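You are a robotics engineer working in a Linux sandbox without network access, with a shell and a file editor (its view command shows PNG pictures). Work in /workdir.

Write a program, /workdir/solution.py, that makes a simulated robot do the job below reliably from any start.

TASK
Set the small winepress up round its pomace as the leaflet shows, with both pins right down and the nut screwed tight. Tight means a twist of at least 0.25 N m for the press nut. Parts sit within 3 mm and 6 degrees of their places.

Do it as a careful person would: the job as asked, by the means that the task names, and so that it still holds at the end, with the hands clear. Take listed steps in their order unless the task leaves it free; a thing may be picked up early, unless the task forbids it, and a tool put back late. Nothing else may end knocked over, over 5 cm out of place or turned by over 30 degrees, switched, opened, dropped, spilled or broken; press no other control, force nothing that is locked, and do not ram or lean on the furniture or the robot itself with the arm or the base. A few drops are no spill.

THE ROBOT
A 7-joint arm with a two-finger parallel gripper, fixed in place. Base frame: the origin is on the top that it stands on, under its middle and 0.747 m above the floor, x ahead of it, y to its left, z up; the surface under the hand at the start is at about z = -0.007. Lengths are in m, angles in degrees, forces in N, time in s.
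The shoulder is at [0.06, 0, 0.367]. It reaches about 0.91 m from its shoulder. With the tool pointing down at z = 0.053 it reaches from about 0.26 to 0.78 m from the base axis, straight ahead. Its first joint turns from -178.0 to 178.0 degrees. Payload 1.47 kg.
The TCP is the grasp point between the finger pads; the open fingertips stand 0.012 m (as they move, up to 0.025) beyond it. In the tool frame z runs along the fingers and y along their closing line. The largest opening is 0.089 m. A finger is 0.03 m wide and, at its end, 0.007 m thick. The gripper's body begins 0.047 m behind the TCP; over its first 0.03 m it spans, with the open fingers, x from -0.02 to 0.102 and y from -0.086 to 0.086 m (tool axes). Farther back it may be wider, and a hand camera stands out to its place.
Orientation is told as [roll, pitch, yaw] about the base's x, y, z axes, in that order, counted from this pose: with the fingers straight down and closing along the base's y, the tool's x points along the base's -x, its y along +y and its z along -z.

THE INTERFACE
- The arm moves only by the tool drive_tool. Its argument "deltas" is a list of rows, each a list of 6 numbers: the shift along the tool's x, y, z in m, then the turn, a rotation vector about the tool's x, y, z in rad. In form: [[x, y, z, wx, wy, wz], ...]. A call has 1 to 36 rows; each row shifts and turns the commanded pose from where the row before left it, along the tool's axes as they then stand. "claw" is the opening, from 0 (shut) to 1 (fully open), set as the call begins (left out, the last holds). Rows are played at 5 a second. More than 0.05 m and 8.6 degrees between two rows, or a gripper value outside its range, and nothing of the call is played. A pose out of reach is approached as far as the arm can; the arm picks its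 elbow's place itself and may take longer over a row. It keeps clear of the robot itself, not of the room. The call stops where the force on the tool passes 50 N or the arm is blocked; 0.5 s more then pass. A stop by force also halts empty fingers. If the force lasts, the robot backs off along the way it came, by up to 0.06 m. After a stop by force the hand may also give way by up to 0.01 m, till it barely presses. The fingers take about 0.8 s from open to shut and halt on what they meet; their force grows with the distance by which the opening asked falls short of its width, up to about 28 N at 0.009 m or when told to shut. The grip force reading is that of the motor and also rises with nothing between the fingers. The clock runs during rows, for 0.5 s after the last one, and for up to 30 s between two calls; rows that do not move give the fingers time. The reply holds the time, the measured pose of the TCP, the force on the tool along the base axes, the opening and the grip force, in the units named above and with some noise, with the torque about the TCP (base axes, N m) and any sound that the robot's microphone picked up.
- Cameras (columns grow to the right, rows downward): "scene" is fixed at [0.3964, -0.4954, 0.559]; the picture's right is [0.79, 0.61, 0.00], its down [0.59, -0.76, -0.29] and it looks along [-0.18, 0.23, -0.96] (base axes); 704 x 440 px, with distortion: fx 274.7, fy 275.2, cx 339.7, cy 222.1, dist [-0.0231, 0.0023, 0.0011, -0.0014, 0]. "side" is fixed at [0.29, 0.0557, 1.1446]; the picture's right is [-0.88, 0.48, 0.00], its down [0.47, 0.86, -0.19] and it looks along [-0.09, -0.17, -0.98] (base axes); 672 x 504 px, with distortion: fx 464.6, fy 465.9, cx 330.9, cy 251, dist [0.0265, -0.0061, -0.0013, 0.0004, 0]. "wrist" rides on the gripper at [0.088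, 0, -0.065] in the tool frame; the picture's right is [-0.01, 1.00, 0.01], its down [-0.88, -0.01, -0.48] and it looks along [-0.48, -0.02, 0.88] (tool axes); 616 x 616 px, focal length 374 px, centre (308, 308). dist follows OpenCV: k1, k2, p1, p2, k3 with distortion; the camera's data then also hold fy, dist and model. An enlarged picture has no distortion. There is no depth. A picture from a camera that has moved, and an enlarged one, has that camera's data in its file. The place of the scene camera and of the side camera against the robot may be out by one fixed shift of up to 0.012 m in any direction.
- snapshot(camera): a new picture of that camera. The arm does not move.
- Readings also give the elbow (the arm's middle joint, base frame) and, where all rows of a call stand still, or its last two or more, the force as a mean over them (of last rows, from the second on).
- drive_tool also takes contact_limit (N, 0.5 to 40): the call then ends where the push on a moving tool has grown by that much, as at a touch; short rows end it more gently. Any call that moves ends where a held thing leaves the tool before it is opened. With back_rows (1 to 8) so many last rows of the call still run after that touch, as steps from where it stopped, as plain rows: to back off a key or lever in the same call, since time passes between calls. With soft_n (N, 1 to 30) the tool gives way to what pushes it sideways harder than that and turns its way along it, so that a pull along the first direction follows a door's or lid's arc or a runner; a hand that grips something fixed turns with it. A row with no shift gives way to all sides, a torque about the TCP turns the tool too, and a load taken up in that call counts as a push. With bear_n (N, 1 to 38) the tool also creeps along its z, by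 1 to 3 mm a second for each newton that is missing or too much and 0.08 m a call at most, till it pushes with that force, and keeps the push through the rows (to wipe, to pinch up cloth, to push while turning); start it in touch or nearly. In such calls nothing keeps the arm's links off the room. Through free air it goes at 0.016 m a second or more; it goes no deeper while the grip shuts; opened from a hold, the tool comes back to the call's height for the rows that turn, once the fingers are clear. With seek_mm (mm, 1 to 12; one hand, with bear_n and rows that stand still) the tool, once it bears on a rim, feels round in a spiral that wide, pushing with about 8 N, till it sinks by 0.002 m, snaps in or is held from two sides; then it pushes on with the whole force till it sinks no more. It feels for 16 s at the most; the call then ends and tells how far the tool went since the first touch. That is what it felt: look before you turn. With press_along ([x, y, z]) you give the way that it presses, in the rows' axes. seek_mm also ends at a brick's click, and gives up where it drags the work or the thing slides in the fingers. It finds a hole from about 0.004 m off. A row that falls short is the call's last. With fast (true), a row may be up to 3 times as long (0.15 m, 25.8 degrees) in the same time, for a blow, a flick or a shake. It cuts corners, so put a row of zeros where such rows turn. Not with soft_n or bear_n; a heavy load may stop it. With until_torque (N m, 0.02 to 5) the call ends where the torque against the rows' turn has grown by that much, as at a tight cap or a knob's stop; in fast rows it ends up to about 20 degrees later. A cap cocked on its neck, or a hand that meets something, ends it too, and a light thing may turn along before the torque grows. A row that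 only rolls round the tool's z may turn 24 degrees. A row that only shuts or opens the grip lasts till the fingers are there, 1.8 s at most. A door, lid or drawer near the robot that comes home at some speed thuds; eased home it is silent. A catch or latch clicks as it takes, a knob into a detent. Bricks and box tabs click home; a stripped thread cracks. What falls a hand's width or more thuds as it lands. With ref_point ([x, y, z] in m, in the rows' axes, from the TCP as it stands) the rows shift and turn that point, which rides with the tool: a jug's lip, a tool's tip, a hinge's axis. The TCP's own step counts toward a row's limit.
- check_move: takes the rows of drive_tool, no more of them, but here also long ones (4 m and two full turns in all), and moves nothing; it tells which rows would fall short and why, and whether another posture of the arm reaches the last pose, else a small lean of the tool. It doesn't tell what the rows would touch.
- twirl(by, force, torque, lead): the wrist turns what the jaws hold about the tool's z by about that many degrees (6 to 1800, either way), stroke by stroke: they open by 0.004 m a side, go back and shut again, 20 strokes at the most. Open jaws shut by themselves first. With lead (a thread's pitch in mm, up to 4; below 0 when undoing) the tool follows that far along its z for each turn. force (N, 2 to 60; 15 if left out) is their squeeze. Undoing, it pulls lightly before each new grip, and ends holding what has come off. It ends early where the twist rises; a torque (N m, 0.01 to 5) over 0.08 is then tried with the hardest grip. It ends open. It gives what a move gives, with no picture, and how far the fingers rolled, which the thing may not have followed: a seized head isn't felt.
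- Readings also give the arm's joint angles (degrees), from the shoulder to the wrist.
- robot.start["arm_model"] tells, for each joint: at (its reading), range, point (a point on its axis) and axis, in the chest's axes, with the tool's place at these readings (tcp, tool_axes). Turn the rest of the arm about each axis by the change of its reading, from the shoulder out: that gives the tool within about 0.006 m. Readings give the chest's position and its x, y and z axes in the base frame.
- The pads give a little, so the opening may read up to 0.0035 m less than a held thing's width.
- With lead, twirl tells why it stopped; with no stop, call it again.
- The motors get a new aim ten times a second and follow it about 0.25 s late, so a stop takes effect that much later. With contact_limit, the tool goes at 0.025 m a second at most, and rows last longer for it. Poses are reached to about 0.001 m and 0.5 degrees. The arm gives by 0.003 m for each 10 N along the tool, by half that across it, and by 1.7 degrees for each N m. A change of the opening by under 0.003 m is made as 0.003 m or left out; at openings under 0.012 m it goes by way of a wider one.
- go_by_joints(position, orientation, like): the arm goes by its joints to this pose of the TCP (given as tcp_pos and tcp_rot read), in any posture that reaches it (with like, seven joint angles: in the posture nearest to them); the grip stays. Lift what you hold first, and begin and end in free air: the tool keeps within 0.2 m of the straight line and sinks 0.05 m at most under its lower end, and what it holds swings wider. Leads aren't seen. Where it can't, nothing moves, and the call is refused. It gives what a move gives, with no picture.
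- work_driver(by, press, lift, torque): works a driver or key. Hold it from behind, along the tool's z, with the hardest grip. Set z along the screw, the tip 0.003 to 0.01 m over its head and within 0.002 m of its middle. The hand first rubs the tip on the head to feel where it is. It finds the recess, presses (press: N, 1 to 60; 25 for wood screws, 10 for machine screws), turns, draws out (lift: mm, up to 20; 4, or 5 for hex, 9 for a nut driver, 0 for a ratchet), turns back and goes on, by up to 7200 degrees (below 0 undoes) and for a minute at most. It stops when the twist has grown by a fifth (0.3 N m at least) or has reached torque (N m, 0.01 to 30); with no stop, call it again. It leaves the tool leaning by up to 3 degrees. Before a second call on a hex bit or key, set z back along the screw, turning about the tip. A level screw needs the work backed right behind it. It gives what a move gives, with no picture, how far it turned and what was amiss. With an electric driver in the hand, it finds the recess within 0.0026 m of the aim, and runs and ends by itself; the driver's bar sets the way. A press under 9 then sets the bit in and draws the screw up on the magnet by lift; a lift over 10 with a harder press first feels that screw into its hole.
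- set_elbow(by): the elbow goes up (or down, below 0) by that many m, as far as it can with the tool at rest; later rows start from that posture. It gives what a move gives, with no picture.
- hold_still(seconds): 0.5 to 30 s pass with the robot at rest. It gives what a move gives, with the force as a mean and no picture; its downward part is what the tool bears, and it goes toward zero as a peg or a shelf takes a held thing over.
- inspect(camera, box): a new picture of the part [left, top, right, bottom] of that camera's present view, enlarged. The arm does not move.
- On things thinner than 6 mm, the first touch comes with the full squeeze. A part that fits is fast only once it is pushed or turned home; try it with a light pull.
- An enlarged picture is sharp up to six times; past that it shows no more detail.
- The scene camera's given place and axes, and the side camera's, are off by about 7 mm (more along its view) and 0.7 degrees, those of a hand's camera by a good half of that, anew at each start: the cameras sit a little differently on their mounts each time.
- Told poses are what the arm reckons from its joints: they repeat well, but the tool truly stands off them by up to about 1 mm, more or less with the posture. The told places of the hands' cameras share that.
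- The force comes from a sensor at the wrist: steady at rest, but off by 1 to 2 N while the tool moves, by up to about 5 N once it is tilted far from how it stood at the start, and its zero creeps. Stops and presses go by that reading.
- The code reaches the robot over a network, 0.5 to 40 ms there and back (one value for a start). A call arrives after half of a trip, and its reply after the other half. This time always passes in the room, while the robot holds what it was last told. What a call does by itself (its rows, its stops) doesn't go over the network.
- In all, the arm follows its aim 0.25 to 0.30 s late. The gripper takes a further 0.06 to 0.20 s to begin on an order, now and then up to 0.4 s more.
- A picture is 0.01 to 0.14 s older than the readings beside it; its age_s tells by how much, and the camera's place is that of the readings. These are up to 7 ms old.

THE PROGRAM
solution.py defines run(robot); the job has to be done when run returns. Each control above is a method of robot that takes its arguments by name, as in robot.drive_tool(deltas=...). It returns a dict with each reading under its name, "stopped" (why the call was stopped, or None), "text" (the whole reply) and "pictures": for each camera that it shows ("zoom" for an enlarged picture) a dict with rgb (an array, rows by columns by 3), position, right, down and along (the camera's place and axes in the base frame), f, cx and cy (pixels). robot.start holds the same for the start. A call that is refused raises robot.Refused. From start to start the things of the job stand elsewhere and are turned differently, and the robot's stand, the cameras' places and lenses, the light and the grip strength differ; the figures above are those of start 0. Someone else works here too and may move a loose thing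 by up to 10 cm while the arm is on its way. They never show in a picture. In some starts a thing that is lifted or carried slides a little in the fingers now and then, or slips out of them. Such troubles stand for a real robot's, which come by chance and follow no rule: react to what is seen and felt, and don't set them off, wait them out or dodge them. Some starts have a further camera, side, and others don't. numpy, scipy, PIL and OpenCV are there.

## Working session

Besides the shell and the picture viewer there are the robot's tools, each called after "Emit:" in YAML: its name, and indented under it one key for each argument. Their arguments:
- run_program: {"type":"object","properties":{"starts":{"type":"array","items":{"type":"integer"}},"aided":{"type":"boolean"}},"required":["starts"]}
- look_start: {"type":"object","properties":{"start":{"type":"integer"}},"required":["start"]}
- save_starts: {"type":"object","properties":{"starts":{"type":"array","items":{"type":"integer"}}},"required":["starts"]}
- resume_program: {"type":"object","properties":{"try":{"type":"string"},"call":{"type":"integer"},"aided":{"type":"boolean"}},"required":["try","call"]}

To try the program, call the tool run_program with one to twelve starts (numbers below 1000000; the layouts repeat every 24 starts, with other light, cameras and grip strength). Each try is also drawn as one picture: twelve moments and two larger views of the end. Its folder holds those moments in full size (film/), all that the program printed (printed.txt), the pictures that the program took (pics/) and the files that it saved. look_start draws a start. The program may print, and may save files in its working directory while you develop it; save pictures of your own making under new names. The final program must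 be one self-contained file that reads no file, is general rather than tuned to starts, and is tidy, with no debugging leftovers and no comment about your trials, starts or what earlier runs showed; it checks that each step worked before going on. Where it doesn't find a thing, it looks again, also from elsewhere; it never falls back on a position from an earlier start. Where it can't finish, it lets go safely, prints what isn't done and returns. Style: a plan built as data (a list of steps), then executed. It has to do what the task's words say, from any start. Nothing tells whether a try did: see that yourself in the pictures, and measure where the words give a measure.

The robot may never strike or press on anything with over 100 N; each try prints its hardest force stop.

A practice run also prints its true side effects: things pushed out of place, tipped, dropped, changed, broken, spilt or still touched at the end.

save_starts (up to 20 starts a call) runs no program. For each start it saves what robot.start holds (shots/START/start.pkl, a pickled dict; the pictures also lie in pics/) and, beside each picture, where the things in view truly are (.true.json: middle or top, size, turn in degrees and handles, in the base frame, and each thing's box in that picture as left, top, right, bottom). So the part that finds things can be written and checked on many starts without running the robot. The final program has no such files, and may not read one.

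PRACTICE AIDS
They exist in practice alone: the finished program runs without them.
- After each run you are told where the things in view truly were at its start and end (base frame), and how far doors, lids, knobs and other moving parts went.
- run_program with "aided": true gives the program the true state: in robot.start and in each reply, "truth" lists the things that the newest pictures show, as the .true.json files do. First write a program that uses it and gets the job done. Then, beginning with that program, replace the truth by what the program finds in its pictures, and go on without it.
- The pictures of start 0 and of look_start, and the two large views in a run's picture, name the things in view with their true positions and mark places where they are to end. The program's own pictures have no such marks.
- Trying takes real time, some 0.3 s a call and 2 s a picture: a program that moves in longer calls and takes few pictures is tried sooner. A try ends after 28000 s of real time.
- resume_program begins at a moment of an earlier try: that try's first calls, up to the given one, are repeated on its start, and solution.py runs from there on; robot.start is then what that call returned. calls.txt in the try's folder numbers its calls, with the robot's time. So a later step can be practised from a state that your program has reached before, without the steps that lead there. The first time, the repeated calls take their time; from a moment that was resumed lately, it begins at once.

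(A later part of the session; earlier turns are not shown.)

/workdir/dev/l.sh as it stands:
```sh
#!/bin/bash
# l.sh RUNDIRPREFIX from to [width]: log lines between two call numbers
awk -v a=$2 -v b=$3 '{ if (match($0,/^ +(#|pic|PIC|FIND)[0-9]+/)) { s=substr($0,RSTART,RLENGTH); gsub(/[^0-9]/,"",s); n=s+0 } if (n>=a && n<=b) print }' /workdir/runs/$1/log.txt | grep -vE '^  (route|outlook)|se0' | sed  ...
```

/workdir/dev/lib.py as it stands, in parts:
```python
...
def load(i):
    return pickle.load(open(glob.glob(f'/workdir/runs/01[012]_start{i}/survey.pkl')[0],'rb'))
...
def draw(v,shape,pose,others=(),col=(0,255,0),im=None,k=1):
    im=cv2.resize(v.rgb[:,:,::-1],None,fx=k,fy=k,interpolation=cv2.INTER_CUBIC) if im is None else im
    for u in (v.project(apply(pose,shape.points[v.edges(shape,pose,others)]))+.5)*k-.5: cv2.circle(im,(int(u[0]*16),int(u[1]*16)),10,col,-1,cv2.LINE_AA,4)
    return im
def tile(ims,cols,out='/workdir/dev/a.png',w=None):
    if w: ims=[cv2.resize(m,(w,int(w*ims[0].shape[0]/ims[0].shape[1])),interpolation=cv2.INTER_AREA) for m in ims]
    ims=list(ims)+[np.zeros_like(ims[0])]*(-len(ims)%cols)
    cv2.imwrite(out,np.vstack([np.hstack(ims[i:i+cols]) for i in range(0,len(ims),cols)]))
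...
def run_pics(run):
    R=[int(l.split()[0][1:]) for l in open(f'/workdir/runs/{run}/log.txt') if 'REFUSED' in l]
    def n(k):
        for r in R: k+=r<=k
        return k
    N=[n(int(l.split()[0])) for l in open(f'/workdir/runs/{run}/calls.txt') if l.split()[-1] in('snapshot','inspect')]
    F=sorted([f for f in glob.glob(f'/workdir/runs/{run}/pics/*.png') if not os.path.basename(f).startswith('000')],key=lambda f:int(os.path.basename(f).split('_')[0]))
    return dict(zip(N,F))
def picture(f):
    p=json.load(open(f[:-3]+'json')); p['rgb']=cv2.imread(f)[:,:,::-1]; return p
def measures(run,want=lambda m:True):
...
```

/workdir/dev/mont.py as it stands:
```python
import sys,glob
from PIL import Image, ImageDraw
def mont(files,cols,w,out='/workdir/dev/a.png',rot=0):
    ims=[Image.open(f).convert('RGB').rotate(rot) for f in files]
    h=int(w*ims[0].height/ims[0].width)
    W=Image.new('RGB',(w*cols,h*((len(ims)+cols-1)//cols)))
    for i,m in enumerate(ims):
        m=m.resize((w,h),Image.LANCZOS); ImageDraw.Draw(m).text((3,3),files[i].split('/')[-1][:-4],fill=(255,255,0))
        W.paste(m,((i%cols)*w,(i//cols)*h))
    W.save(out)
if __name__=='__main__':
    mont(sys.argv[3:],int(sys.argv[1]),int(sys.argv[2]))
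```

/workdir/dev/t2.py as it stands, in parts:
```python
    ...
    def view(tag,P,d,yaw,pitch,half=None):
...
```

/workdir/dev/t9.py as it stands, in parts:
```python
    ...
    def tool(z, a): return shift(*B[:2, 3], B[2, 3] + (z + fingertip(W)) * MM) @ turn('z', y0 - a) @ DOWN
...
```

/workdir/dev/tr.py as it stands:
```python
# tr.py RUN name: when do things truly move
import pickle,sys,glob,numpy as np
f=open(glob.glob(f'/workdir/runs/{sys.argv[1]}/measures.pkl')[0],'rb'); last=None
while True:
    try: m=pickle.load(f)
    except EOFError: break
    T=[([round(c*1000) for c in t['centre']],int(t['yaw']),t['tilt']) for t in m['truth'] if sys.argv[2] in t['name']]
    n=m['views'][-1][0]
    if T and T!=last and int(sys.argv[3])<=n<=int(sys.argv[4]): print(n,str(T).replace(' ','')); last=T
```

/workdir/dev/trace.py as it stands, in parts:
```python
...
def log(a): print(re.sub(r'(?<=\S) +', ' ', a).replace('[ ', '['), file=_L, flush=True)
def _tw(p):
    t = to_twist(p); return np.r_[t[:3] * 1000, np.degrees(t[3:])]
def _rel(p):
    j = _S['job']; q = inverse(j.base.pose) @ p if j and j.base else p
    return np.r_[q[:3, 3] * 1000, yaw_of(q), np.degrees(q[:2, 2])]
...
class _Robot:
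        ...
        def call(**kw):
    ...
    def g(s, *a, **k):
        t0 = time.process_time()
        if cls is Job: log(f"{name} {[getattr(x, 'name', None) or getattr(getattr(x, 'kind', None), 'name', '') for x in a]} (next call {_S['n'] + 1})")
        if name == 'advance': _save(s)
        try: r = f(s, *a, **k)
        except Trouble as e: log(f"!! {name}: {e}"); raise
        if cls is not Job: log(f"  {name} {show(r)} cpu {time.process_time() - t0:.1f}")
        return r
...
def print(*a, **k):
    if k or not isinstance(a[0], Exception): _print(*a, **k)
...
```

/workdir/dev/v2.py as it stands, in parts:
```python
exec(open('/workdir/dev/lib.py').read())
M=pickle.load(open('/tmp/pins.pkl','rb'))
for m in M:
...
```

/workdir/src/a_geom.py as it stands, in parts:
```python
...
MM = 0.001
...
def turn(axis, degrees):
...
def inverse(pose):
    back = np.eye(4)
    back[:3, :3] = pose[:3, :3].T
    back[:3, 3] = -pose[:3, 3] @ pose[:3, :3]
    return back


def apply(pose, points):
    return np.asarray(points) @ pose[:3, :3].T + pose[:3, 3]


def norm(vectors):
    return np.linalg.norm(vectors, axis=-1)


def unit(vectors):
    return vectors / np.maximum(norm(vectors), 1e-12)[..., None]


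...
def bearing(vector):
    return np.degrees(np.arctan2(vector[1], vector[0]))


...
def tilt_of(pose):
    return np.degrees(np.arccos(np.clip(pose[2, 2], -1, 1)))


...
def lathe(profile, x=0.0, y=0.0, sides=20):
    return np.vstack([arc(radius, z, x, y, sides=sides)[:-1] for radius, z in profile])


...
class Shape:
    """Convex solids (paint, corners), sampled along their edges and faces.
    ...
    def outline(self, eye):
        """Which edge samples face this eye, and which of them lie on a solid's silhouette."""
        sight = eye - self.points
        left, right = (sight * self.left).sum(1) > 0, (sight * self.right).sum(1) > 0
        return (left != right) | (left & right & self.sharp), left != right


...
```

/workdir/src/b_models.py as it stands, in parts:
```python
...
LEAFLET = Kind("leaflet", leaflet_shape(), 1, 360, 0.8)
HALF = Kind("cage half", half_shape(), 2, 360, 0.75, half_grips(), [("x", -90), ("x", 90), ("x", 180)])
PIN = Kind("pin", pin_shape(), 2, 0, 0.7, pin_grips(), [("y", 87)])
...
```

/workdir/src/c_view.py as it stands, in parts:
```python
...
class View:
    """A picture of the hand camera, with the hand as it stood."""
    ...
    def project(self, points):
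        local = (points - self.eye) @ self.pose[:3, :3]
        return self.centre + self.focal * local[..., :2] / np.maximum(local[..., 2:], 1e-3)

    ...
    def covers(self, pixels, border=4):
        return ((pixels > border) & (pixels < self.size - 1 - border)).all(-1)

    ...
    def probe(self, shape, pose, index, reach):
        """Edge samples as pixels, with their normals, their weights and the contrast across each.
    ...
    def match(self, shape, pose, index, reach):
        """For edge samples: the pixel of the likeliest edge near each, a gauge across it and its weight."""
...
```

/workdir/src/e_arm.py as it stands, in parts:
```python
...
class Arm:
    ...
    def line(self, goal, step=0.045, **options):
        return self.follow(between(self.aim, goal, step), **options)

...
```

```bash
cd /workdir && cat > dev/s.sh <<'E'
#!/bin/bash
# s.sh RUNDIR from to [w]: short log
/workdir/dev/l.sh $1 $2 $3 400 | grep -vE 'claw: 1.0|go0|^pic.*x2|^grasp|^recover|^let_go|^choose None|^pic.*press base' | sed -E 's/ Mz[-0-9.]+//; s/ \[(-?[0-9]+,){6}-?[0-9]+\]//; s/ cpu.*//; s/^(#[0-9]+) [0-9.]+/\1/; s/ \(next call.*//' | grep -vE 'dr[0-9]+ (\{claw: 0\.[1-9][0-9]*\} )?T.* g[0-9]+ *$' | cut -c1-${4:-140}
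E
chmod +x dev/s.sh; dev/s.sh 023_start46 183 183; dev/s.sh 023_start46 207 207; dev/s.sh 023_start46 248 345 | grep -v 'cl6.*g2[0-9] *$' | head -50
```

```text
#183 dr2 {cl6} H[184.7 153.3 5.1 -145.9 -47.7 -31.5] F[-0.2,-0.1,5.6] o0.0 g21 row 1: touch
!! advance: the fingers do not hold the pin
#207 dr2 {cl6} H[193.8 146.2 5.4 -138.3 -42.0 -38.9] F[-0.1,0.3,5.8] o0.0 g21 row 1: touch
!! advance: the fingers do not hold the pin
FIND248 pin close=True ok=True 0.81 at[190.6 145.2 3.4 -136.7 -42.0 -38.9] err[1.3 -0.9 0.9] yaw-78.9 tilt 87.0/87
advance ['pins']
aside ['pin', '']
slide cost -2.0 g31 w6 pick[-28 351 23 -82 6 0] put[-39 332 23 -71 6 0]
pic255x1 pin 0.88 d=[0 -0.1 -0.3 0 0 0] at[190.4 144.7 3.3 43.6 -41.8 -39.1] err[0.9 -0.3 0.8] yaw-78.6 tilt 87.0/87
#257 dr11 {cl4} T[155.3 112.2 29.6 43.1 4.1 4.2] F[0,0.2,0.6] o15.5 g0 
#258 dr1 {claw: 0} T[154.3 113.1 31.8 43.1 4.2 3.8] F[0.4,0.1,6.6] o0.0 g20 
!! grasp: the fingers do not hold the pin
!! advance: the fingers do not hold the pin
FIND271 pin close=True ok=True 0.83 at[179.9 163.7 3.1 -134.5 -40.6 -40.3] err[0.8 -0.7 0.6] yaw79.1 tilt 87.0/87
advance ['pins']
choose cost 46.9 g27 w16 pick[-19 365 25 -89 18 0] put[-48 559 25 138 18 0]
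pic279x1 pin 0.87 d=[0 0 0.1 0.1 0 0] at[179.4 163.5 3.1 45.6 -40.6 -40.4] err[1.0 -0.3 0.6] yaw79.2 tilt 87.0/87
#281 dr10 {cl4} T[103.8 89.0 31.9 44.9 12.6 12.5] F[0,0.5,0.6] o26.0 g0 
#282 dr1 {claw: 0} T[103.8 88.9 31.9 44.9 12.6 12.5] F[0,0.6,0.7] o15.5 g26 
#283 dr5 {cl12} H[179.4 162.9 23.5 -134.4 -40.6 -40.4] F[0,0.3,0.2] o15.5 g26 
PIC284x1 pin (held) 0.86 d=[-0.1 -0.2 2.2 -0.1 -2.0 -0.3] at[178.1 162.7 17.6 -134.8 -40.2 -40.5] err[0.5 2.0 -2.8] yaw79.1 tilt 85.0/87
park ['']
#285 dr2 {cl8} H[172.2 179.6 65.4 -122.5 -33.6 -46.1] F[0.2,0.3,0.2] o15.5 g26 
#286 dr19 H[119.0 163.1 20.0 21.3 52.5 22.7] F[-0.1,0.2,-0.9] o15.5 g26 
#287 dr7 H[168.1 272.6 53.6 68.6 26.1 50.9] F[-0.1,0.1,-0.2] o15.5 g26 
PIC288x1 pin (held) 0.91 d=[1.7 -0.1 -2.1 0 -2.3 0.7] at[166.2 271.6 50.8 67.2 26.7 50.4] err[0.6 0 -3.3] yaw-87.9 tilt 84.6/89
#289 dr8 {cl4} H[168.6 271.9 22.9 62.6 25.9 51.0] F[-0.3,0,0] o15.5 g26 
#290 dr15 {cl3} H[168.6 271.5 2.1 64.3 25.9 51.0] F[0.3,0.2,0.4] o15.5 g26 row 12: touch
advance ['pins']
choose cost 21.0 g25 w16 pick[-48 561 21 139 0 0] put[-8 310 150 -129 87 0]
pic298x1 pin 0.87 d=[0 0.1 0.4 -0.4 0 0] at[169.3 272.0 2.2 -115.7 26.0 51.0] err[-0.1 -1.0 -0.2] yaw80.6 tilt 86.8/87
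#300 dr11 {cl4} T[218.5 367.5 27.7 -117.1 0.2 0] F[-0.3,-0.1,0.4] o25.5 g0 
#301 dr1 {claw: 0} T[218.4 367.7 27.9 -117.1 0.1 -0.1] F[-0.4,0.1,0.9] o15.5 g26 
#302 dr5 {cl12} H[169.8 272.0 22.6 164.5 26.0 51.0] F[0.1,0.3,-0.1] o15.5 g26 
PIC303x1 pin (held) 0.94 d=[0.1 -0.2 1.3 0.1 -5.1 0.6] at[169.2 273.3 11.7 -179.5 26.3 50.2] err[-0.1 -1.6 -4.5] yaw16.7 tilt 81.8/87
#304 dr10 H[104.3 180.4 36.6 155.2 49.8 4.9] F[0.7,0.3,-1.2] o15.5 g26 
#305 dr13 H[190.3 47.7 31.4 76.8 2.5 -26.6] F[0.7,1.1,-0.8] o15.2 g26 
#306 dr10 H[134.7 -18.3 160.3 11.2 -3.6 -1.7] F[0.3,0,2.6] o15.2 g26 
#307 dr2 H[84.6 1.0 173.7 -0.4 -0.1 0.3] F[-0.6,-1.4,2.6] o15.2 g26 
#308 dr1 {cl3} H[84.1 0.6 173.7 -0.4 -0.2 0.3] F[-0.5,-1.2,2.8] o15.2 g26 
PIC309x1 pin (held) 0.95 d=[-1.3 0.1 -0.2 0 6.4 -0.5] at[95.5 4.6 175.6 -0.4 -6.2 -1.9] err[0.1 -0.6 2.2] yaw-0.1 tilt 6.5/5
#312 dr7 {cl3} H[85.2 0.1 147.8 -0.7 0.2 0.2] F[-0.3,-1.0,3.0] o15.2 g26 
pic313x1 pin (held) 0.94 d=[0.8 0 -0.1 0 0.8 0] at[86.8 0.5 147.0 -0.7 -0.5 0] err[-1.5 -1.4 1.0] yaw-0.4 tilt 0.5/1
#317 dr36 {cl3} H[84.5 0.6 145.0 -0.7 0.2 0.2] F[-0.2,-0.8,4.2] o15.2 g26 row 4: touch
pic318x1 pin (held) 0.94 d=[-1.3 0 0.7 0 0.4 -0.1] at[84.4 0.7 146.3 -0.7 -0.2 0] err[-0.6 -0.7 2.3] yaw-0.4 tilt 0.1/2
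#322 dr36 {cl3} H[86.8 0.1 92.2 -0.1 -0.2 0] F[-0.1,-1.0,2.7] o15.2 g25 
#323 dr34 {cl3} H[86.5 0.4 53.0 -0.2 -0.2 0] F[-0.5,-1.1,4.3] o15.2 g25 row 29: touch
PIC324x1 press base FAIL 0.38 d=[0 0 0 0 0 0] at[0 0 0 0 0 0] err[0.7 -0.2 20.6] yaw0.3 tilt 0.1/0
!! advance: the press base is not where it was
#325 dr32 {cl3} H[86.5 0.4 53.0 -0.2 -0.2 0] F[-0.2,-1.0,4.3] o15.2 g26 row 2: touch
FIND345 pin close=True ok=True 0.76 at[85.8 0.3 47.1 0 0.1 0.1] err[0.7 0 0] yaw0.3 tilt 0.2/0
advance ['boards']
choose cost 15.2 g184 w15 pick[34 512 48 -76 -10 0] put[7 380 167 -69 -10 0]
slide cost 0.2 g17 w15 pick[-58 199 46 8 20 0] put[-38 274 46 -12 20 0]
```

```bash
cd /workdir && dev/l.sh 023_start43 60 145 400 | grep -E '^(pic|PIC).*half|cl6|VERIFY|claw: 0}|cl3' | sed -E 's/ Mz[-0-9.]+//; s/^(#[0-9]+) [0-9.]+/\1/; s/cage half//; s/ d=\[[^]]*\]//' | grep -v 'at\[-\?[0-9][0-9][0-9]' | cut -c1-120; python3 dev/tr.py 023_start43 half 60 145
```

```text
#60 dr4 {cl6} H[-0.4 22.4 48.2 -0.3 -0.2 0.3] F[0,0,-2.4] o12.7 g27 
#61 dr29 {cl3} H[-0.5 22.2 45.8 -0.4 -0.2 0.4] F[0.2,0.1,-2.4] o12.7 g28 row 4: touch
#62 dr8 {cl6} H[0.8 0 45.8 0.2 0.2 -0.1] F[-0.1,0.1,-2.4] o12.7 g28 
pic63x1  (held) 0.82 at[0.5 -0.9 45.8 0.2 0.3 0.5] err[1.0 0.3 0.4] yaw0.2 tilt 0.5/0
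#64 dr4 {cl6} H[-0.7 0.5 45.4 0.3 0.3 -0.4] F[-0.2,0,-2.4] o12.7 g28 
#65 dr4 {cl6} H[0.5 0 46.2 0.3 0.1 -0.5] F[-0.2,0.2,-2.7] o12.7 g28 
#66 dr4 {cl6} H[0.3 -0.1 46.3 0.3 0.3 -0.4] F[-0.1,0.2,-2.6] o12.7 g28 
PIC75x2  0.80 at[1.0 1.4 45.6 0.1 -0.1 0.2] err[1.0 0.3 0.5] yaw0.1 tilt 0.2/0
VERIFY  1.8/0.8 NO n0@75
pic81x2  0.78 at[0.5 1.2 44.9 0.4 0.1 0.3] err[1.5 0.7 -0.3] yaw0.4 tilt 0.4/0
pic83x1  0.83 at[0.5 0.9 45.1 0.2 0.1 0.3] err[1.1 0.6 -0.2] yaw0.2 tilt 0.3/0
#86 dr1 {claw: 0} T[-5.4 67.7 160.6 0.5 -32.5 0.3] F[0,0.3,-0.2] o12.7 g28 
#87 dr28 {cl3} H[0.4 1.0 45.1 0.2 0.1 0.3] F[0.4,0.2,-0.1] o12.7 g28 row 2: touch
#88 dr1 {cl6} H[0.1 0.9 44.4 -0.4 -0.1 -0.4] F[0.8,0.7,-0.2] o12.7 g28 
PIC89x1  (held) 0.79 at[-0.6 -1.6 46.0 0.1 0.3 1.6] err[-0.1 0.6 0.1] yaw0.1 tilt 1.6/0
#90 dr4 {cl6} H[0.8 -1.9 46.3 -0.1 -0.3 0] F[-0.1,0.1,-2.1] o12.7 g28 
#91 dr4 {cl6} H[0.1 0.1 46.5 0 -0.3 0] F[0.1,0.3,-2.5] o12.7 g27 
PIC98x2  0.79 at[0.1 2.4 44.9 -0.4 0 0.3] err[0.8 -0.9 -0.7] yaw-0.4 tilt 0.4/0
VERIFY  2.7/0.3 NO n0@98
pic103x2  0.79 at[-0.2 2.2 44.6 -0.3 0.1 0.3] err[1.7 0.1 -1.1] yaw-0.3 tilt 0.4/0
pic105x1  0.80 at[0.4 1.7 44.8 -0.5 0.1 0.3] err[1.1 -0.6 -0.8] yaw-0.4 tilt 0.4/0
#108 dr1 {claw: 0} T[-4.6 68.2 160.2 -0.7 -32.8 0.7] F[-0.3,0.1,-0.1] o13.2 g28 
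#109 dr27 {cl3} H[0.3 2.0 44.8 -0.5 0.1 0.3] F[0,0.6,0.1] o13.2 g28 row 2: touch
#110 dr1 {cl6} H[-0.5 -0.5 44.5 0 0.1 0.1] F[0.4,0.1,-0.4] o13.2 g28 
pic111x1  (held) 0.78 at[-0.7 -2.7 46.2 0.3 0.2 1.7] err[0 -0.1 -0.2] yaw0.4 tilt 1.7/1
#112 dr4 {cl6} H[0.5 -0.2 46.2 0.3 0.1 0.2] F[0.1,0.3,-2.2] o13.2 g28 
#113 dr4 {cl6} H[0.5 -0.1 46.2 0.3 0.1 0.2] F[0.1,0.3,-2.2] o13.2 g28 
#114 dr4 {cl6} H[-0.2 0.2 46.8 0.3 0.1 0.2] F[-0.1,0.2,-2.3] o13.2 g28 
PIC121x2  0.78 at[-0.2 2.5 45.4 0 0.2 0.3] err[1.4 -0.1 0.1] yaw-0.1 tilt 0.4/0
VERIFY  2.8/0.8 NO n0@121
pic126x2  0.77 at[0.3 2.3 45.1 0.2 0 0.3] err[1.8 -0.1 -0.3] yaw0.3 tilt 0.4/0
pic128x1  0.81 at[1.3 1.5 45.1 0 0 0.3] err[1.0 -1.3 -0.3] yaw-0.0 tilt 0.4/0
#131 dr1 {claw: 0} T[-4.5 67.9 160.6 0.5 -33.0 0.6] F[-0.1,0.2,-0.2] o13.2 g28 
#132 dr28 {cl3} H[1.3 2.2 45.0 0 0 0.3] F[0.3,0.6,-0.2] o13.2 g28 row 2: touch
#133 dr2 {cl6} H[0.1 -0.3 44.7 0.1 -0.1 -0.2] F[0.7,0,-0.4] o13.2 g28 
PIC134x1  (held) 0.79 at[-0.5 -3.1 46.5 1.3 0.4 1.6] err[-0.4 0 0.3] yaw0.3 tilt 1.7/0
#135 dr4 {cl6} H[0 0.5 46.1 0.3 0.1 -0.3] F[0.1,0.3,-2.6] o13.2 g28 
#136 dr4 {cl6} H[0.1 0.5 46.5 0.3 0.1 -0.3] F[0.1,0.3,-2.5] o13.2 g28 
#137 dr4 {cl6} H[0.1 -0.9 47.0 0.3 0.1 -0.3] F[0.2,0.3,-2.7] o13.2 g28 
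PIC144x2  0.78 at[0.5 0.3 45.4 -0.1 0.3 0] err[1.3 0.1 0] yaw-0.1 tilt 0.4/0
VERIFY  0.9/0.5 n1@144
63 [([383,72,48],-96,0),([335,-232,93],90,0),([225,-14,15],-93,0),([285,-598,15],114,0)]
75 [([383,72,48],-96,0),([337,-232,93],90,0),([225,-14,15],-93,0),([285,-598,15],114,0)]
89 [([383,72,48],-96,0),([337,-231,93],90,0),([225,-14,15],-93,0),([285,-598,15],114,0)]
98 [([383,72,48],-96,0),([338,-231,93],90,0),([225,-14,15],-93,0),([285,-598,15],114,0)]
111 [([383,72,48],-96,0),([336,-230,93],90,1),([225,-14,15],-93,0),([285,-598,15],114,0)]
121 [([383,72,48],-96,0),([338,-231,93],90,0),([225,-14,15],-93,0),([285,-598,15],114,0)]
134 [([383,72,48],-96,0),([336,-230,93],91,0),([225,-14,15],-93,0),([285,-598,15],114,0)]
144 [([383,72,48],-96,0),([335,-232,93],90,0),([225,-14,15],-93,0),([285,-598,15],114,0)]
```

```bash
cd /workdir && dev/s.sh 023_start42 166 215 | grep -v 'cl6.*g2[0-9] *$' | head -24; grep -E '^ #(24[2-4]) ' runs/023_start37/log.txt | sed -E 's/ F\[.* g[0-9]+ / /'; ls runs/023_start42/m1[78]*pin*; python3 dev/mont.py 2 500 runs/023_start42/m178_pin.jpg runs/023_start42/m188_findpin.jpg
```

```text
PIC166x1 pin (held) 0.90 d=[-1.2 0.5 0.2 0.3 -0.1 -6.3] at[-83.5 -0.5 171.5 -173.4 -0.6 0.2] err[-0.8 -1.7 -2.6] yaw-60.8 tilt 0.8/1
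#168 dr7 {cl3} H[-85.0 0.8 147.6 -179.3 -0.4 -0.2] F[0.1,0.1,-0.8] o15.6 g28 
PIC169x1 pin (held) 0.92 d=[-1.6 0.2 1.6 0.2 1.2 -0.2] at[-85.8 0.6 146.0 -179.0 0.8 -0.1] err[-1.0 -2.9 -4.2] yaw-60.5 tilt 0.7/1
#171 dr36 {cl3} H[-84.7 -0.3 94.6 -179.5 -0.4 0] F[-0.9,-0.5,-0.3] o15.6 g28 
#172 dr35 {cl3} H[-84.1 -0.1 44.0 -179.5 -0.4 0] F[-0.5,-0.4,1.1] o15.6 g28 row 35: touch
PIC178x2 pin FAIL 0.14 d=[0 0 0 0 0 0] at[-84.6 0 48.0 -179.7 0 0] err[-0.4 -2.5 -1.2] yaw-65.2 tilt 0.1/1
FIND188 pin close=True ok=True 0.61 at[-80.0 -0.2 48.8 -179.7 -4.2 0.3] err[-0.4 -2.7 -0.6] yaw-65.2 tilt 4.3/1
VERIFY pin 5.0/1.1 NO n2@188
advance ['pins']
choose cost 15.6 g0 w16 pick[-71 504 127 79 0 -2] put[6 338 170 52 0 0]
slide cost 0.5 g0 w16 pick[7 341 170 52 4 0] put[6 338 170 53 0 0]
PIC194x2 pin 0.58 d=[4.8 2.1 0.4 1.0 -2.5 0.1] at[-84.8 -2.3 48.8 -179.7 -1.8 1.3] err[-0.1 -0.2 -0.4] yaw-65.1 tilt 2.3/1
PIC197x1 pin 0.64 d=[0.5 0.2 0 0 0 0] at[-85.3 -2.5 48.8 -179.7 -1.8 1.3] err[0 0.3 -0.4] yaw-65.1 tilt 2.3/1
#199 dr11 {cl4} T[-94.8 0 172.5 -179.4 -1.8 1.3] F[0.1,-0.1,-0.3] o26.1 g0 
#200 dr1 {claw: 0} T[-94.7 0 172.4 -179.4 -1.9 1.3] F[0.1,-0.4,0] o15.9 g28 
#202 dr5 {cl3} H[-84.7 -0.1 48.4 -179.6 0 0] F[-0.1,0,0.7] o15.9 g28 row 2: touch
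PIC209x2 pin 0.55 d=[0 -0.1 -0.2 0.1 0.1 0] at[-84.9 0.1 47.8 -179.7 -0.1 0.1] err[0.7 0.6 -0.4] yaw-65.1 tilt 0.2/0
VERIFY pin 0.2/0.0 n3@209
advance ['pins']
choose cost 16.7 g7 w16 pick[-71 504 135 78 20 -2] put[-26 273 179 -65 20 0]
 #242 392.9 dr15 {claw: 0.28} T[355.2 -219.0 204.6 -24.7 -38.6 14.5] [-84,2,-14,144,-133,16,149] 
 #243 393.9 go0 T[356.2 -218.1 203.4 -24.7 -38.5 14.6] [-84,2,-14,144,-132,16,149] 
 #244 395.4 dr5 {claw: 0.28} T[338.0 -221.6 92.0 -6.6 -45.7 5.2] out of reach,approached as far as the arm can: row 5 (row 5: joint 5,7 at its end (1 is at the shoulder); short by 0.005 m and 4.0 degrees)
runs/023_start42/m178_pin.jpg
runs/023_start42/m188_findpin.jpg
```

View /workdir/dev/a.png

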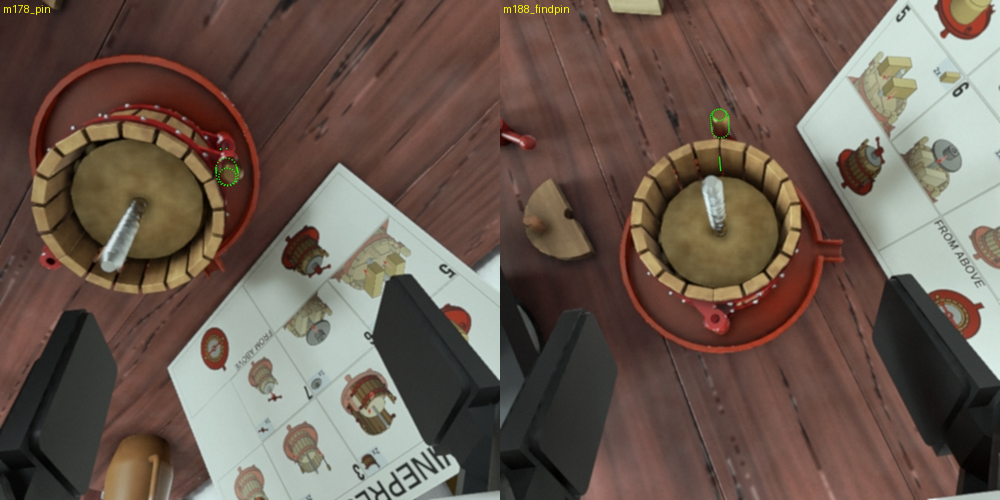

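```bash
cd /workdir && cat > dev/marg.py <<'E'
import sys,re,glob,collections,numpy as np
R=collections.defaultdict(list); F=[]
for pre in sys.argv[1:]:
  for d in sorted(glob.glob('/workdir/runs/'+pre+'*')):
    L=open(d+'/log.txt').read().split('\n')
    for l,n in zip(L,L[1:]):
        m=re.match(r' +(?:pic|PIC)(\d+)x(\d) ([a-z ]+?)( \(held\))? (FAIL )?([0-9.]+) d=.*at\[([^]]*)\] ?(?:err\[([^]]*)\])?',l)
        if not m: continue
        at=list(map(float,m[7].split())); k=(m[3],'held' if m[4] else 'seat' if np.hypot(*at[:2])<100 else 'table',m[2]); e=np.array(list(map(float,(m[8] or '0 0 0').split())))
        if m[3]=='press base': e[2]=0
        if not m[5]: R[k].append((float(m[6]),np.linalg.norm(e[:2])))
        elif np.linalg.norm(e)<8 and not (m[4] and f'{m[1]}x1' in n): F.append(f"{d[-11:]}#{m[1]} {' '.join(k)} {m[6]}")
for k in sorted(R): a=np.array(R[k]); print(*k,len(a),np.percentile(a[:,0],[0,3,50]).round(2),np.percentile(a[:,1],[50,97,100]).round(1))
print(F)
E
python3 dev/marg.py 022 023
```

```text
block held 1 128 [0.79 0.84 0.94] [0.6 1.6 4.5]
block seat 1 2 [0.97 0.97 0.98] [1.3 1.4 1.4]
block seat 2 56 [0.66 0.73 0.9 ] [0.6 1.5 1.7]
block table 1 37 [0.7  0.85 0.97] [0.5 1.8 2.1]
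block table 2 105 [0.72 0.75 0.93] [0.8 1.5 2.1]
board held 1 101 [0.77 0.82 0.9 ] [0.6 1.1 1.1]
board seat 2 73 [0.76 0.8  0.88] [0.6 1.1 1.1]
board table 1 41 [0.76 0.77 0.87] [0.7 1.2 1.3]
board table 2 114 [0.59 0.66 0.84] [0.7 1.7 2.4]
cage half held 1 180 [0.73 0.79 0.9 ] [1.2 2.  2.6]
cage half seat 1 6 [0.71 0.71 0.8 ] [1.4 2.3 2.4]
cage half seat 2 116 [0.63 0.69 0.8 ] [1.2 2.1 3.1]
cage half table 1 43 [0.73 0.76 0.83] [1.3 2.1 2.3]
cage half table 2 51 [0.75 0.79 0.85] [0.8 2.1 2.9]
nut held 1 57 [0.73 0.74 0.8 ] [0.7 2.  2.3]
nut seat 1 193 [0.67 0.69 0.75] [0.6 1.1 1.5]
nut seat 2 15 [0.72 0.72 0.83] [0.8 1.2 1.3]
nut table 1 17 [0.72 0.74 0.82] [0.6 1.1 1.2]
nut table 2 77 [0.64 0.73 0.86] [0.7 1.5 1.8]
pin held 1 125 [0.71 0.75 0.91] [1.1 5.4 8. ]
pin seat 1 1 [0.64 0.64 0.64] [0.3 0.3 0.3]
pin seat 2 251 [0.46 0.53 0.69] [0.7 1.6 2.3]
pin table 1 38 [0.65 0.65 0.84] [0.9 2.3 4.1]
pin table 2 74 [0.6  0.64 0.8 ] [0.9 2.4 2.7]
pin block table 2 61 [0.62 0.69 0.87] [0.8 1.6 2.3]
plate held 1 46 [0.8  0.84 0.92] [0.7 1.1 1.6]
plate seat 2 32 [0.73 0.75 0.86] [0.8 1.2 1.7]
plate table 1 16 [0.7  0.71 0.82] [0.6 1.2 1.3]
plate table 2 83 [0.75 0.77 0.9 ] [0.8 1.9 2.2]
press base seat 1 415 [0.57 0.72 0.89] [0.6 1.3 1.9]
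press base seat 2 215 [0.72 0.81 0.9 ] [0.6 1.3 1.7]
['023_start42#178 pin seat 2 0.14', '023_start46#324 press base seat 1 0.38']
```

```bash
cd /workdir && grep -E 'pin \(held\)' runs/02[23]*/log.txt | grep -v FAIL | python3 -c "
import sys,re
for l in sys.stdin:
    e=list(map(float,re.search(r'err\[([^]]*)\]',l)[1].split()))
    if (e[0]**2+e[1]**2)**.5>2.8: print(l[5:].replace('/log.txt:','').replace(' pin (held)','').strip()[:150])"; grep -c "cl3" runs/02[23]*/log.txt | tr '\n' ' ' | sed 's/runs\///g; s/\/log.txt//g'
```

```text
022_start31  pic283x1 0.92 d=[0.6 0.3 -1.2 -0.1 -0.4 -0.8] at[-85.8 -1.3 172.5 179.6 -0.3 0.7] err[2.2 -5.3 -1.1] yaw-68.4 tilt 0.7/6
022_start31  PIC299x1 0.91 d=[2.0 -0.1 -1.6 0.0 0.5 -0.0] at[-85.6 0.4 143.2 179.5 0.5 0.2] err[-0.2 4.2 -2.4] yaw-69.4 tilt 0.4/3
022_start31  pic302x1 0.92 d=[-0.3 0.0 -0.0 -0.0 0.3 0.1] at[-85.7 1.6 143.3 179.6 0.2 -0.4] err[0.2 3.7 -2.3] yaw-69.4 tilt 0.6/4
022_start31  PIC332x1 0.93 d=[3.2 0.1 -1.5 -0.0 -4.9 0.4] at[-79.1 0.8 51.1 179.8 -5.0 -0.4] err[2.0 -2.7 -1.8] yaw-74.2 tilt 5.0/2
022_start31  PIC352x1 0.91 d=[0.0 0.1 -0.4 -0.0 -4.2 0.4] at[-79.8 -0.0 51.2 179.5 -4.5 0.3] err[2.3 -2.4 -2.5] yaw-76.5 tilt 4.6/1
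022_start31  PIC356x1 0.92 d=[-2.5 0.1 1.7 0.0 -4.1 -1.3] at[-76.0 -2.7 175.5 -180.0 -3.8 1.4] err[3.5 -7.2 -0.2] yaw-77.0 tilt 4.0/3
022_start32  PIC175x1 0.89 d=[-0.3 0.2 0.4 -0.1 -3.0 0.3] at[-78.9 -2.3 172.7 179.7 -3.0 1.4] err[-0.8 -3.6 0.1] yaw-70.2 tilt 3.4/1
022_start33  PIC160x1 0.91 d=[-0.2 0.1 -0.2 -0.0 -2.7 0.2] at[-79.4 -1.6 148.0 179.6 -2.7 0.9] err[-0.8 -3.5 -0.4] yaw-65.1 tilt 2.9/1
022_start33  pic167x1 0.94 d=[0.1 0.0 -0.2 0.1 -0.6 -0.2] at[-83.3 -0.0 144.6 179.7 -1.1 0.3] err[-0.7 -4.2 0.2] yaw-65.0 tilt 1.2/2
023_start42  PIC169x1 0.92 d=[-1.6 0.2 1.6 0.2 1.2 -0.2] at[-85.8 0.6 146.0 -179.0 0.8 -0.1] err[-1.0 -2.9 -4.2] yaw-60.5 tilt 0.7/1
023_start43  PIC205x1 0.79 d=[1.5 -0.1 -1.9 0.0 -1.0 -0.8] at[85.1 1.0 173.9 0.9 0.9 -0.4] err[0.7 -3.3 2.2] yaw-14.9 tilt 1.0/1
023_start43  PIC217x1 0.82 d=[-0.4 0.0 -0.1 -0.0 2.5 -0.0] at[89.6 0.4 145.5 0.3 -2.5 0.2] err[0.3 -5.3 0.7] yaw-14.6 tilt 2.4/1
023_start43  PIC221x1 0.84 d=[0.2 0.0 -0.0 -0.7 0.1 -1.9] at[87.4 0.3 145.4 2.3 -0.0 -0.3] err[0.6 -5.8 0.6] yaw-12.5 tilt 0.3/3
023_start43  pic231x1 0.88 d=[-0.1 -0.1 -0.0 0.1 0.7 -0.8] at[86.9 -0.7 145.6 0.7 -1.0 -0.6] err[0.3 -4.1 0.9] yaw-15.2 tilt 1.1/1
023_start43  pic236x1 0.79 d=[0.1 -0.0 -0.1 0.0 1.4 -0.3] at[87.7 1.2 145.7 0.9 -1.5 0.1] err[0.8 -5.5 0.9] yaw-15.0 tilt 1.4/1
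023_start43  PIC241x1 0.79 d=[-1.7 0.0 1.6 -0.0 0.5 -0.0] at[86.6 0.1 144.6 0.4 -0.3 0.2] err[-0.0 -3.5 -0.2] yaw-15.5 tilt 0.3/3
023_start43  PIC244x1 0.73 d=[0.2 0.0 0.1 -0.1 -7.8 0.3] at[67.3 0.0 145.6 -0.2 7.8 0.0] err[0.5 3.3 0.3] yaw-15.1 tilt 7.9/3
023_start44  PIC210x1 0.90 d=[-0.3 -0.0 0.3 0.0 -3.8 -0.1] at[79.7 -5.8 172.7 0.1 2.6 2.7] err[0.4 3.0 0.4] yaw-59.9 tilt 3.8/0
022_start28:38 022_start29:40 022_start31:58 022_start32:41 022_start33:39 022_start36:39 022_start37:14 022_start39:40 023_start37:39 023_start40:38 023_start41:37 023_start42:39 023_start43:55 023_start44:39 023_start45:39 023_start46:39 
```

```bash
cd /workdir && export OMP_NUM_THREADS=1 && cat > dev/pinv.py <<'E'
exec(open('/workdir/dev/lib.py').read())
ims=[]
for run,ns in (('022_start31',(283,299,356)),('023_start43',(205,217,244)),('022_start33',(160,)),('023_start44',(210,)),('022_start32',(175,)),('023_start42',(169,))):
    for m in measures(run,lambda m:m['held'] and m['kind']=='pin' and m['n'] in ns and m['ok']):
        v=m['V'][0]; k=3; im=draw(v,PIN.shape,m['after'],m['O'],k=k); u=v.project(apply(m['after'],[[0,0,0]]))[0]*k
        im=cv2.getRectSubPix(im,(220,330),(u[0],u[1]+70*np.sign(v.project(apply(m['after'],[[0,0,.1]]))[0][1]*k-u[1])))
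        loc=inverse(v.tool)@m['after']; cv2.putText(im,f"{run[-2:]}#{m['n']} l{bearing([-loc[2,2],loc[0,2]]):.0f}",(2,14),0,.5,(0,255,255)); ims.append(im)
tile(ims,5)
E
python3 dev/pinv.py
```

```text
(no output)
```

View /workdir/dev/a.png

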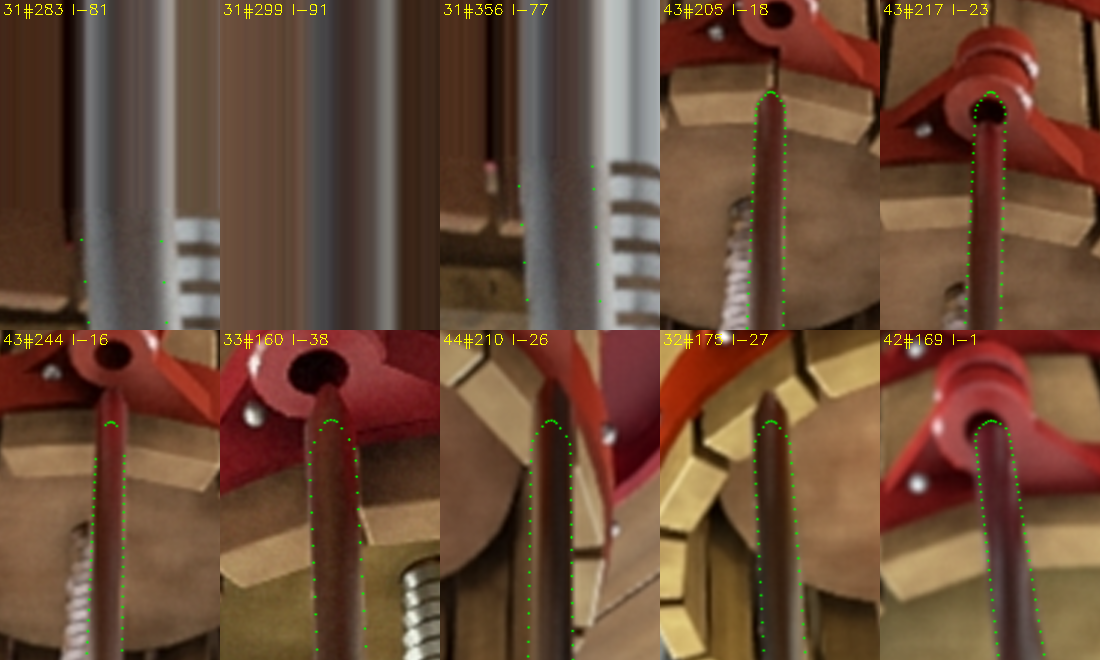

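```bash
cd /workdir && export OMP_NUM_THREADS=1 && cat > /tmp/p.py <<'E'
exec(open('/workdir/dev/lib.py').read())
ims=[]
for run in ('023_start46','022_start31','023_start45'):
    for m in measures(run,lambda m:not m['held'] and m['kind']=='pin' and m['ok'] and len(m['views'])==1 and tilt_of(m['after'])>60):
        v=m['V'][0]; p=m['after']; side=unit(np.cross(p[:3,2],v.eye-p[:3,3]))
        if not v.covers(v.project(p[:3,3])): continue
        a,b=np.meshgrid(np.arange(-6,6,.0625),np.arange(-4,16,.0625)); P=p[:3,3]+MM*(a[...,None]*side+b[...,None]*p[:3,2])
        im=cv2.remap(v.rgb[:,:,::-1].copy(),v.project(P).astype(np.float32),None,cv2.INTER_CUBIC)
        for z in range(0,16,2): cv2.line(im,(0,(z+4)*16),(25 if z%10==0 else 10,(z+4)*16),(0,255,0))
        for r,z in ((1,0),(2.9,4.5),(2.9,12)):
            for s in (1,-1): cv2.circle(im,(int((6+s*r)*16),int((z+4)*16)),1,(0,255,0),-1)
        cv2.putText(im,f"{np.degrees(np.arccos(unit(v.eye-p[:3,3])@p[:3,2])):.0f}",(2,14),0,.5,(0,255,255)); ims.append(im)
tile(ims[:6],6)
E
python3 /tmp/p.py
```

```text
(no output)
```

View /workdir/dev/a.png

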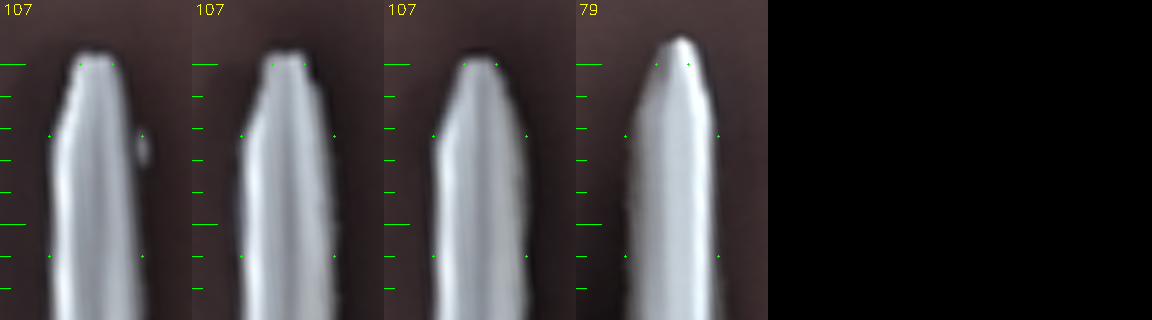

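```bash
cd /workdir && export OMP_NUM_THREADS=1 && cat > dev/pins.py <<'E'
exec(open('/workdir/dev/lib.py').read())
import functools
if not os.path.exists('/tmp/pins.pkl'):
    C=[]
    for d in sorted(glob.glob('/workdir/runs/02[23]*')):
        run=os.path.basename(d); seq=[]
        for m in measures(run,lambda m:m['held'] and m['kind']=='pin'):
            base=[p for k,p in m['others'] if k=='press base'][0]; z=(inverse(base)@m['before'])[2,3]*1000
            if seq and seq[-1]['n']==m['n']: seq[-1]['after']=m['after']; continue
            m['z']=z; m['run']=run; m.pop('O'); m.pop('K'); m['V']=None; seq.append(m)
        P=run_pics(run)
        for a,b in zip(seq,seq[1:]):
            if a['z']>165 and 143<b['z']<155:
                for m in (a,b): m['pic']=picture(P[m['n']])
                C.append((a,b))
    pickle.dump(C,open('/tmp/pins.pkl','wb'))
C=pickle.load(open('/tmp/pins.pkl','rb'))
SH=Shape([("steel", lathe([(1.1, 0), (2.9, 5.5), (2.9, 60)], sides=14))], step=0.5)
def ev(view,pose):
    index=np.flatnonzero(SH.outline(apply(inverse(pose),view.eye))[1]&(SH.points[:,2]<.059))
    px,_,w,c=view.probe(SH,pose,index,1); low,mid,high=c[:,:-2],c[:,1:-1],c[:,2:]
    peak=np.where((mid>=low)&(mid>high),mid,0).max(1)
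    return px,w,peak
ims=[]
for a,b in C:
    V=[View(m['pic'],m['mount'],*m['views'][0][1:]) for m in (a,b)]; b['K']=PIN
    A=np.arange(-12,12.1,.25); S=[]
    for m,v in zip((a,b),V):
        pin=v.tool@m['anchor']; loc=inverse(V[1].tool@b['anchor'])@b['after']; s=[]
        tip,mid=v.project(apply(pin@loc,[[0,0,0],[0,0,.035]])); d=unit(tip-mid)
        for x in A:
            px,w,peak=ev(v,pin@turn('y',x)@loc); s.append((w*((px-mid)@d>0))@(peak/(peak+3)-.4))
        S.append(s)
    S=np.array(S); x=A[S.sum(0).argmax()]; p=pin@turn('y',x)@loc
    l=bearing([-(inverse(v.tool)@p)[2,2],(inverse(v.tool)@p)[0,2]])
    if l<-75: continue
    k=2; im=cv2.resize(V[0].rgb[:,:,::-1],None,fx=k,fy=k,interpolation=cv2.INTER_CUBIC); u=(v.project(p[:3,3])+.5)*k-.5
    for xx,col,dx in ((0,(0,0,255),-30),(x,(0,255,0),14)):
        q=((v.project((pin@turn('y',xx)@loc)[:3,3])+.5)*k).astype(int); cv2.line(im,(q[0]+dx,q[1]),(q[0]+dx+16,q[1]),col)
    im=cv2.getRectSubPix(im,(90,130),(u[0],u[1]+20)); cv2.putText(im,f"{a['run'][-2:]} {l:.0f}",(2,12),0,.4,(0,255,255)); cv2.putText(im,'%.1f %.1f'%tuple(A[S.argmax(1)]-x),(2,126),0,.4,(0,255,255)); ims.append(im)
tile(ims,12)
E
python3 dev/pins.py
```

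```text
Traceback (most recent call last):
  File "/workdir/dev/pins.py", line 25, in <module>
    for a,b in C:
        ^^^
ValueError: too many values to unpack (expected 2)
```

View /workdir/dev/a.png

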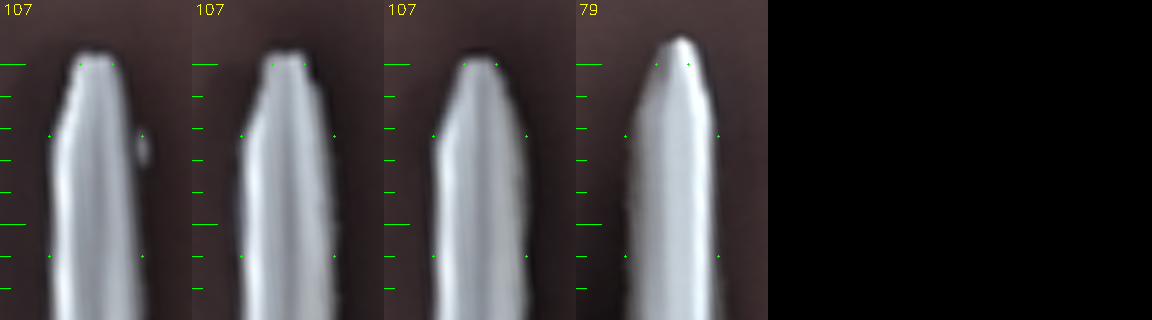

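```bash
cd /workdir && export OMP_NUM_THREADS=1 && rm /tmp/pins.pkl && python3 dev/pins.py
```

```text
(no output)
```

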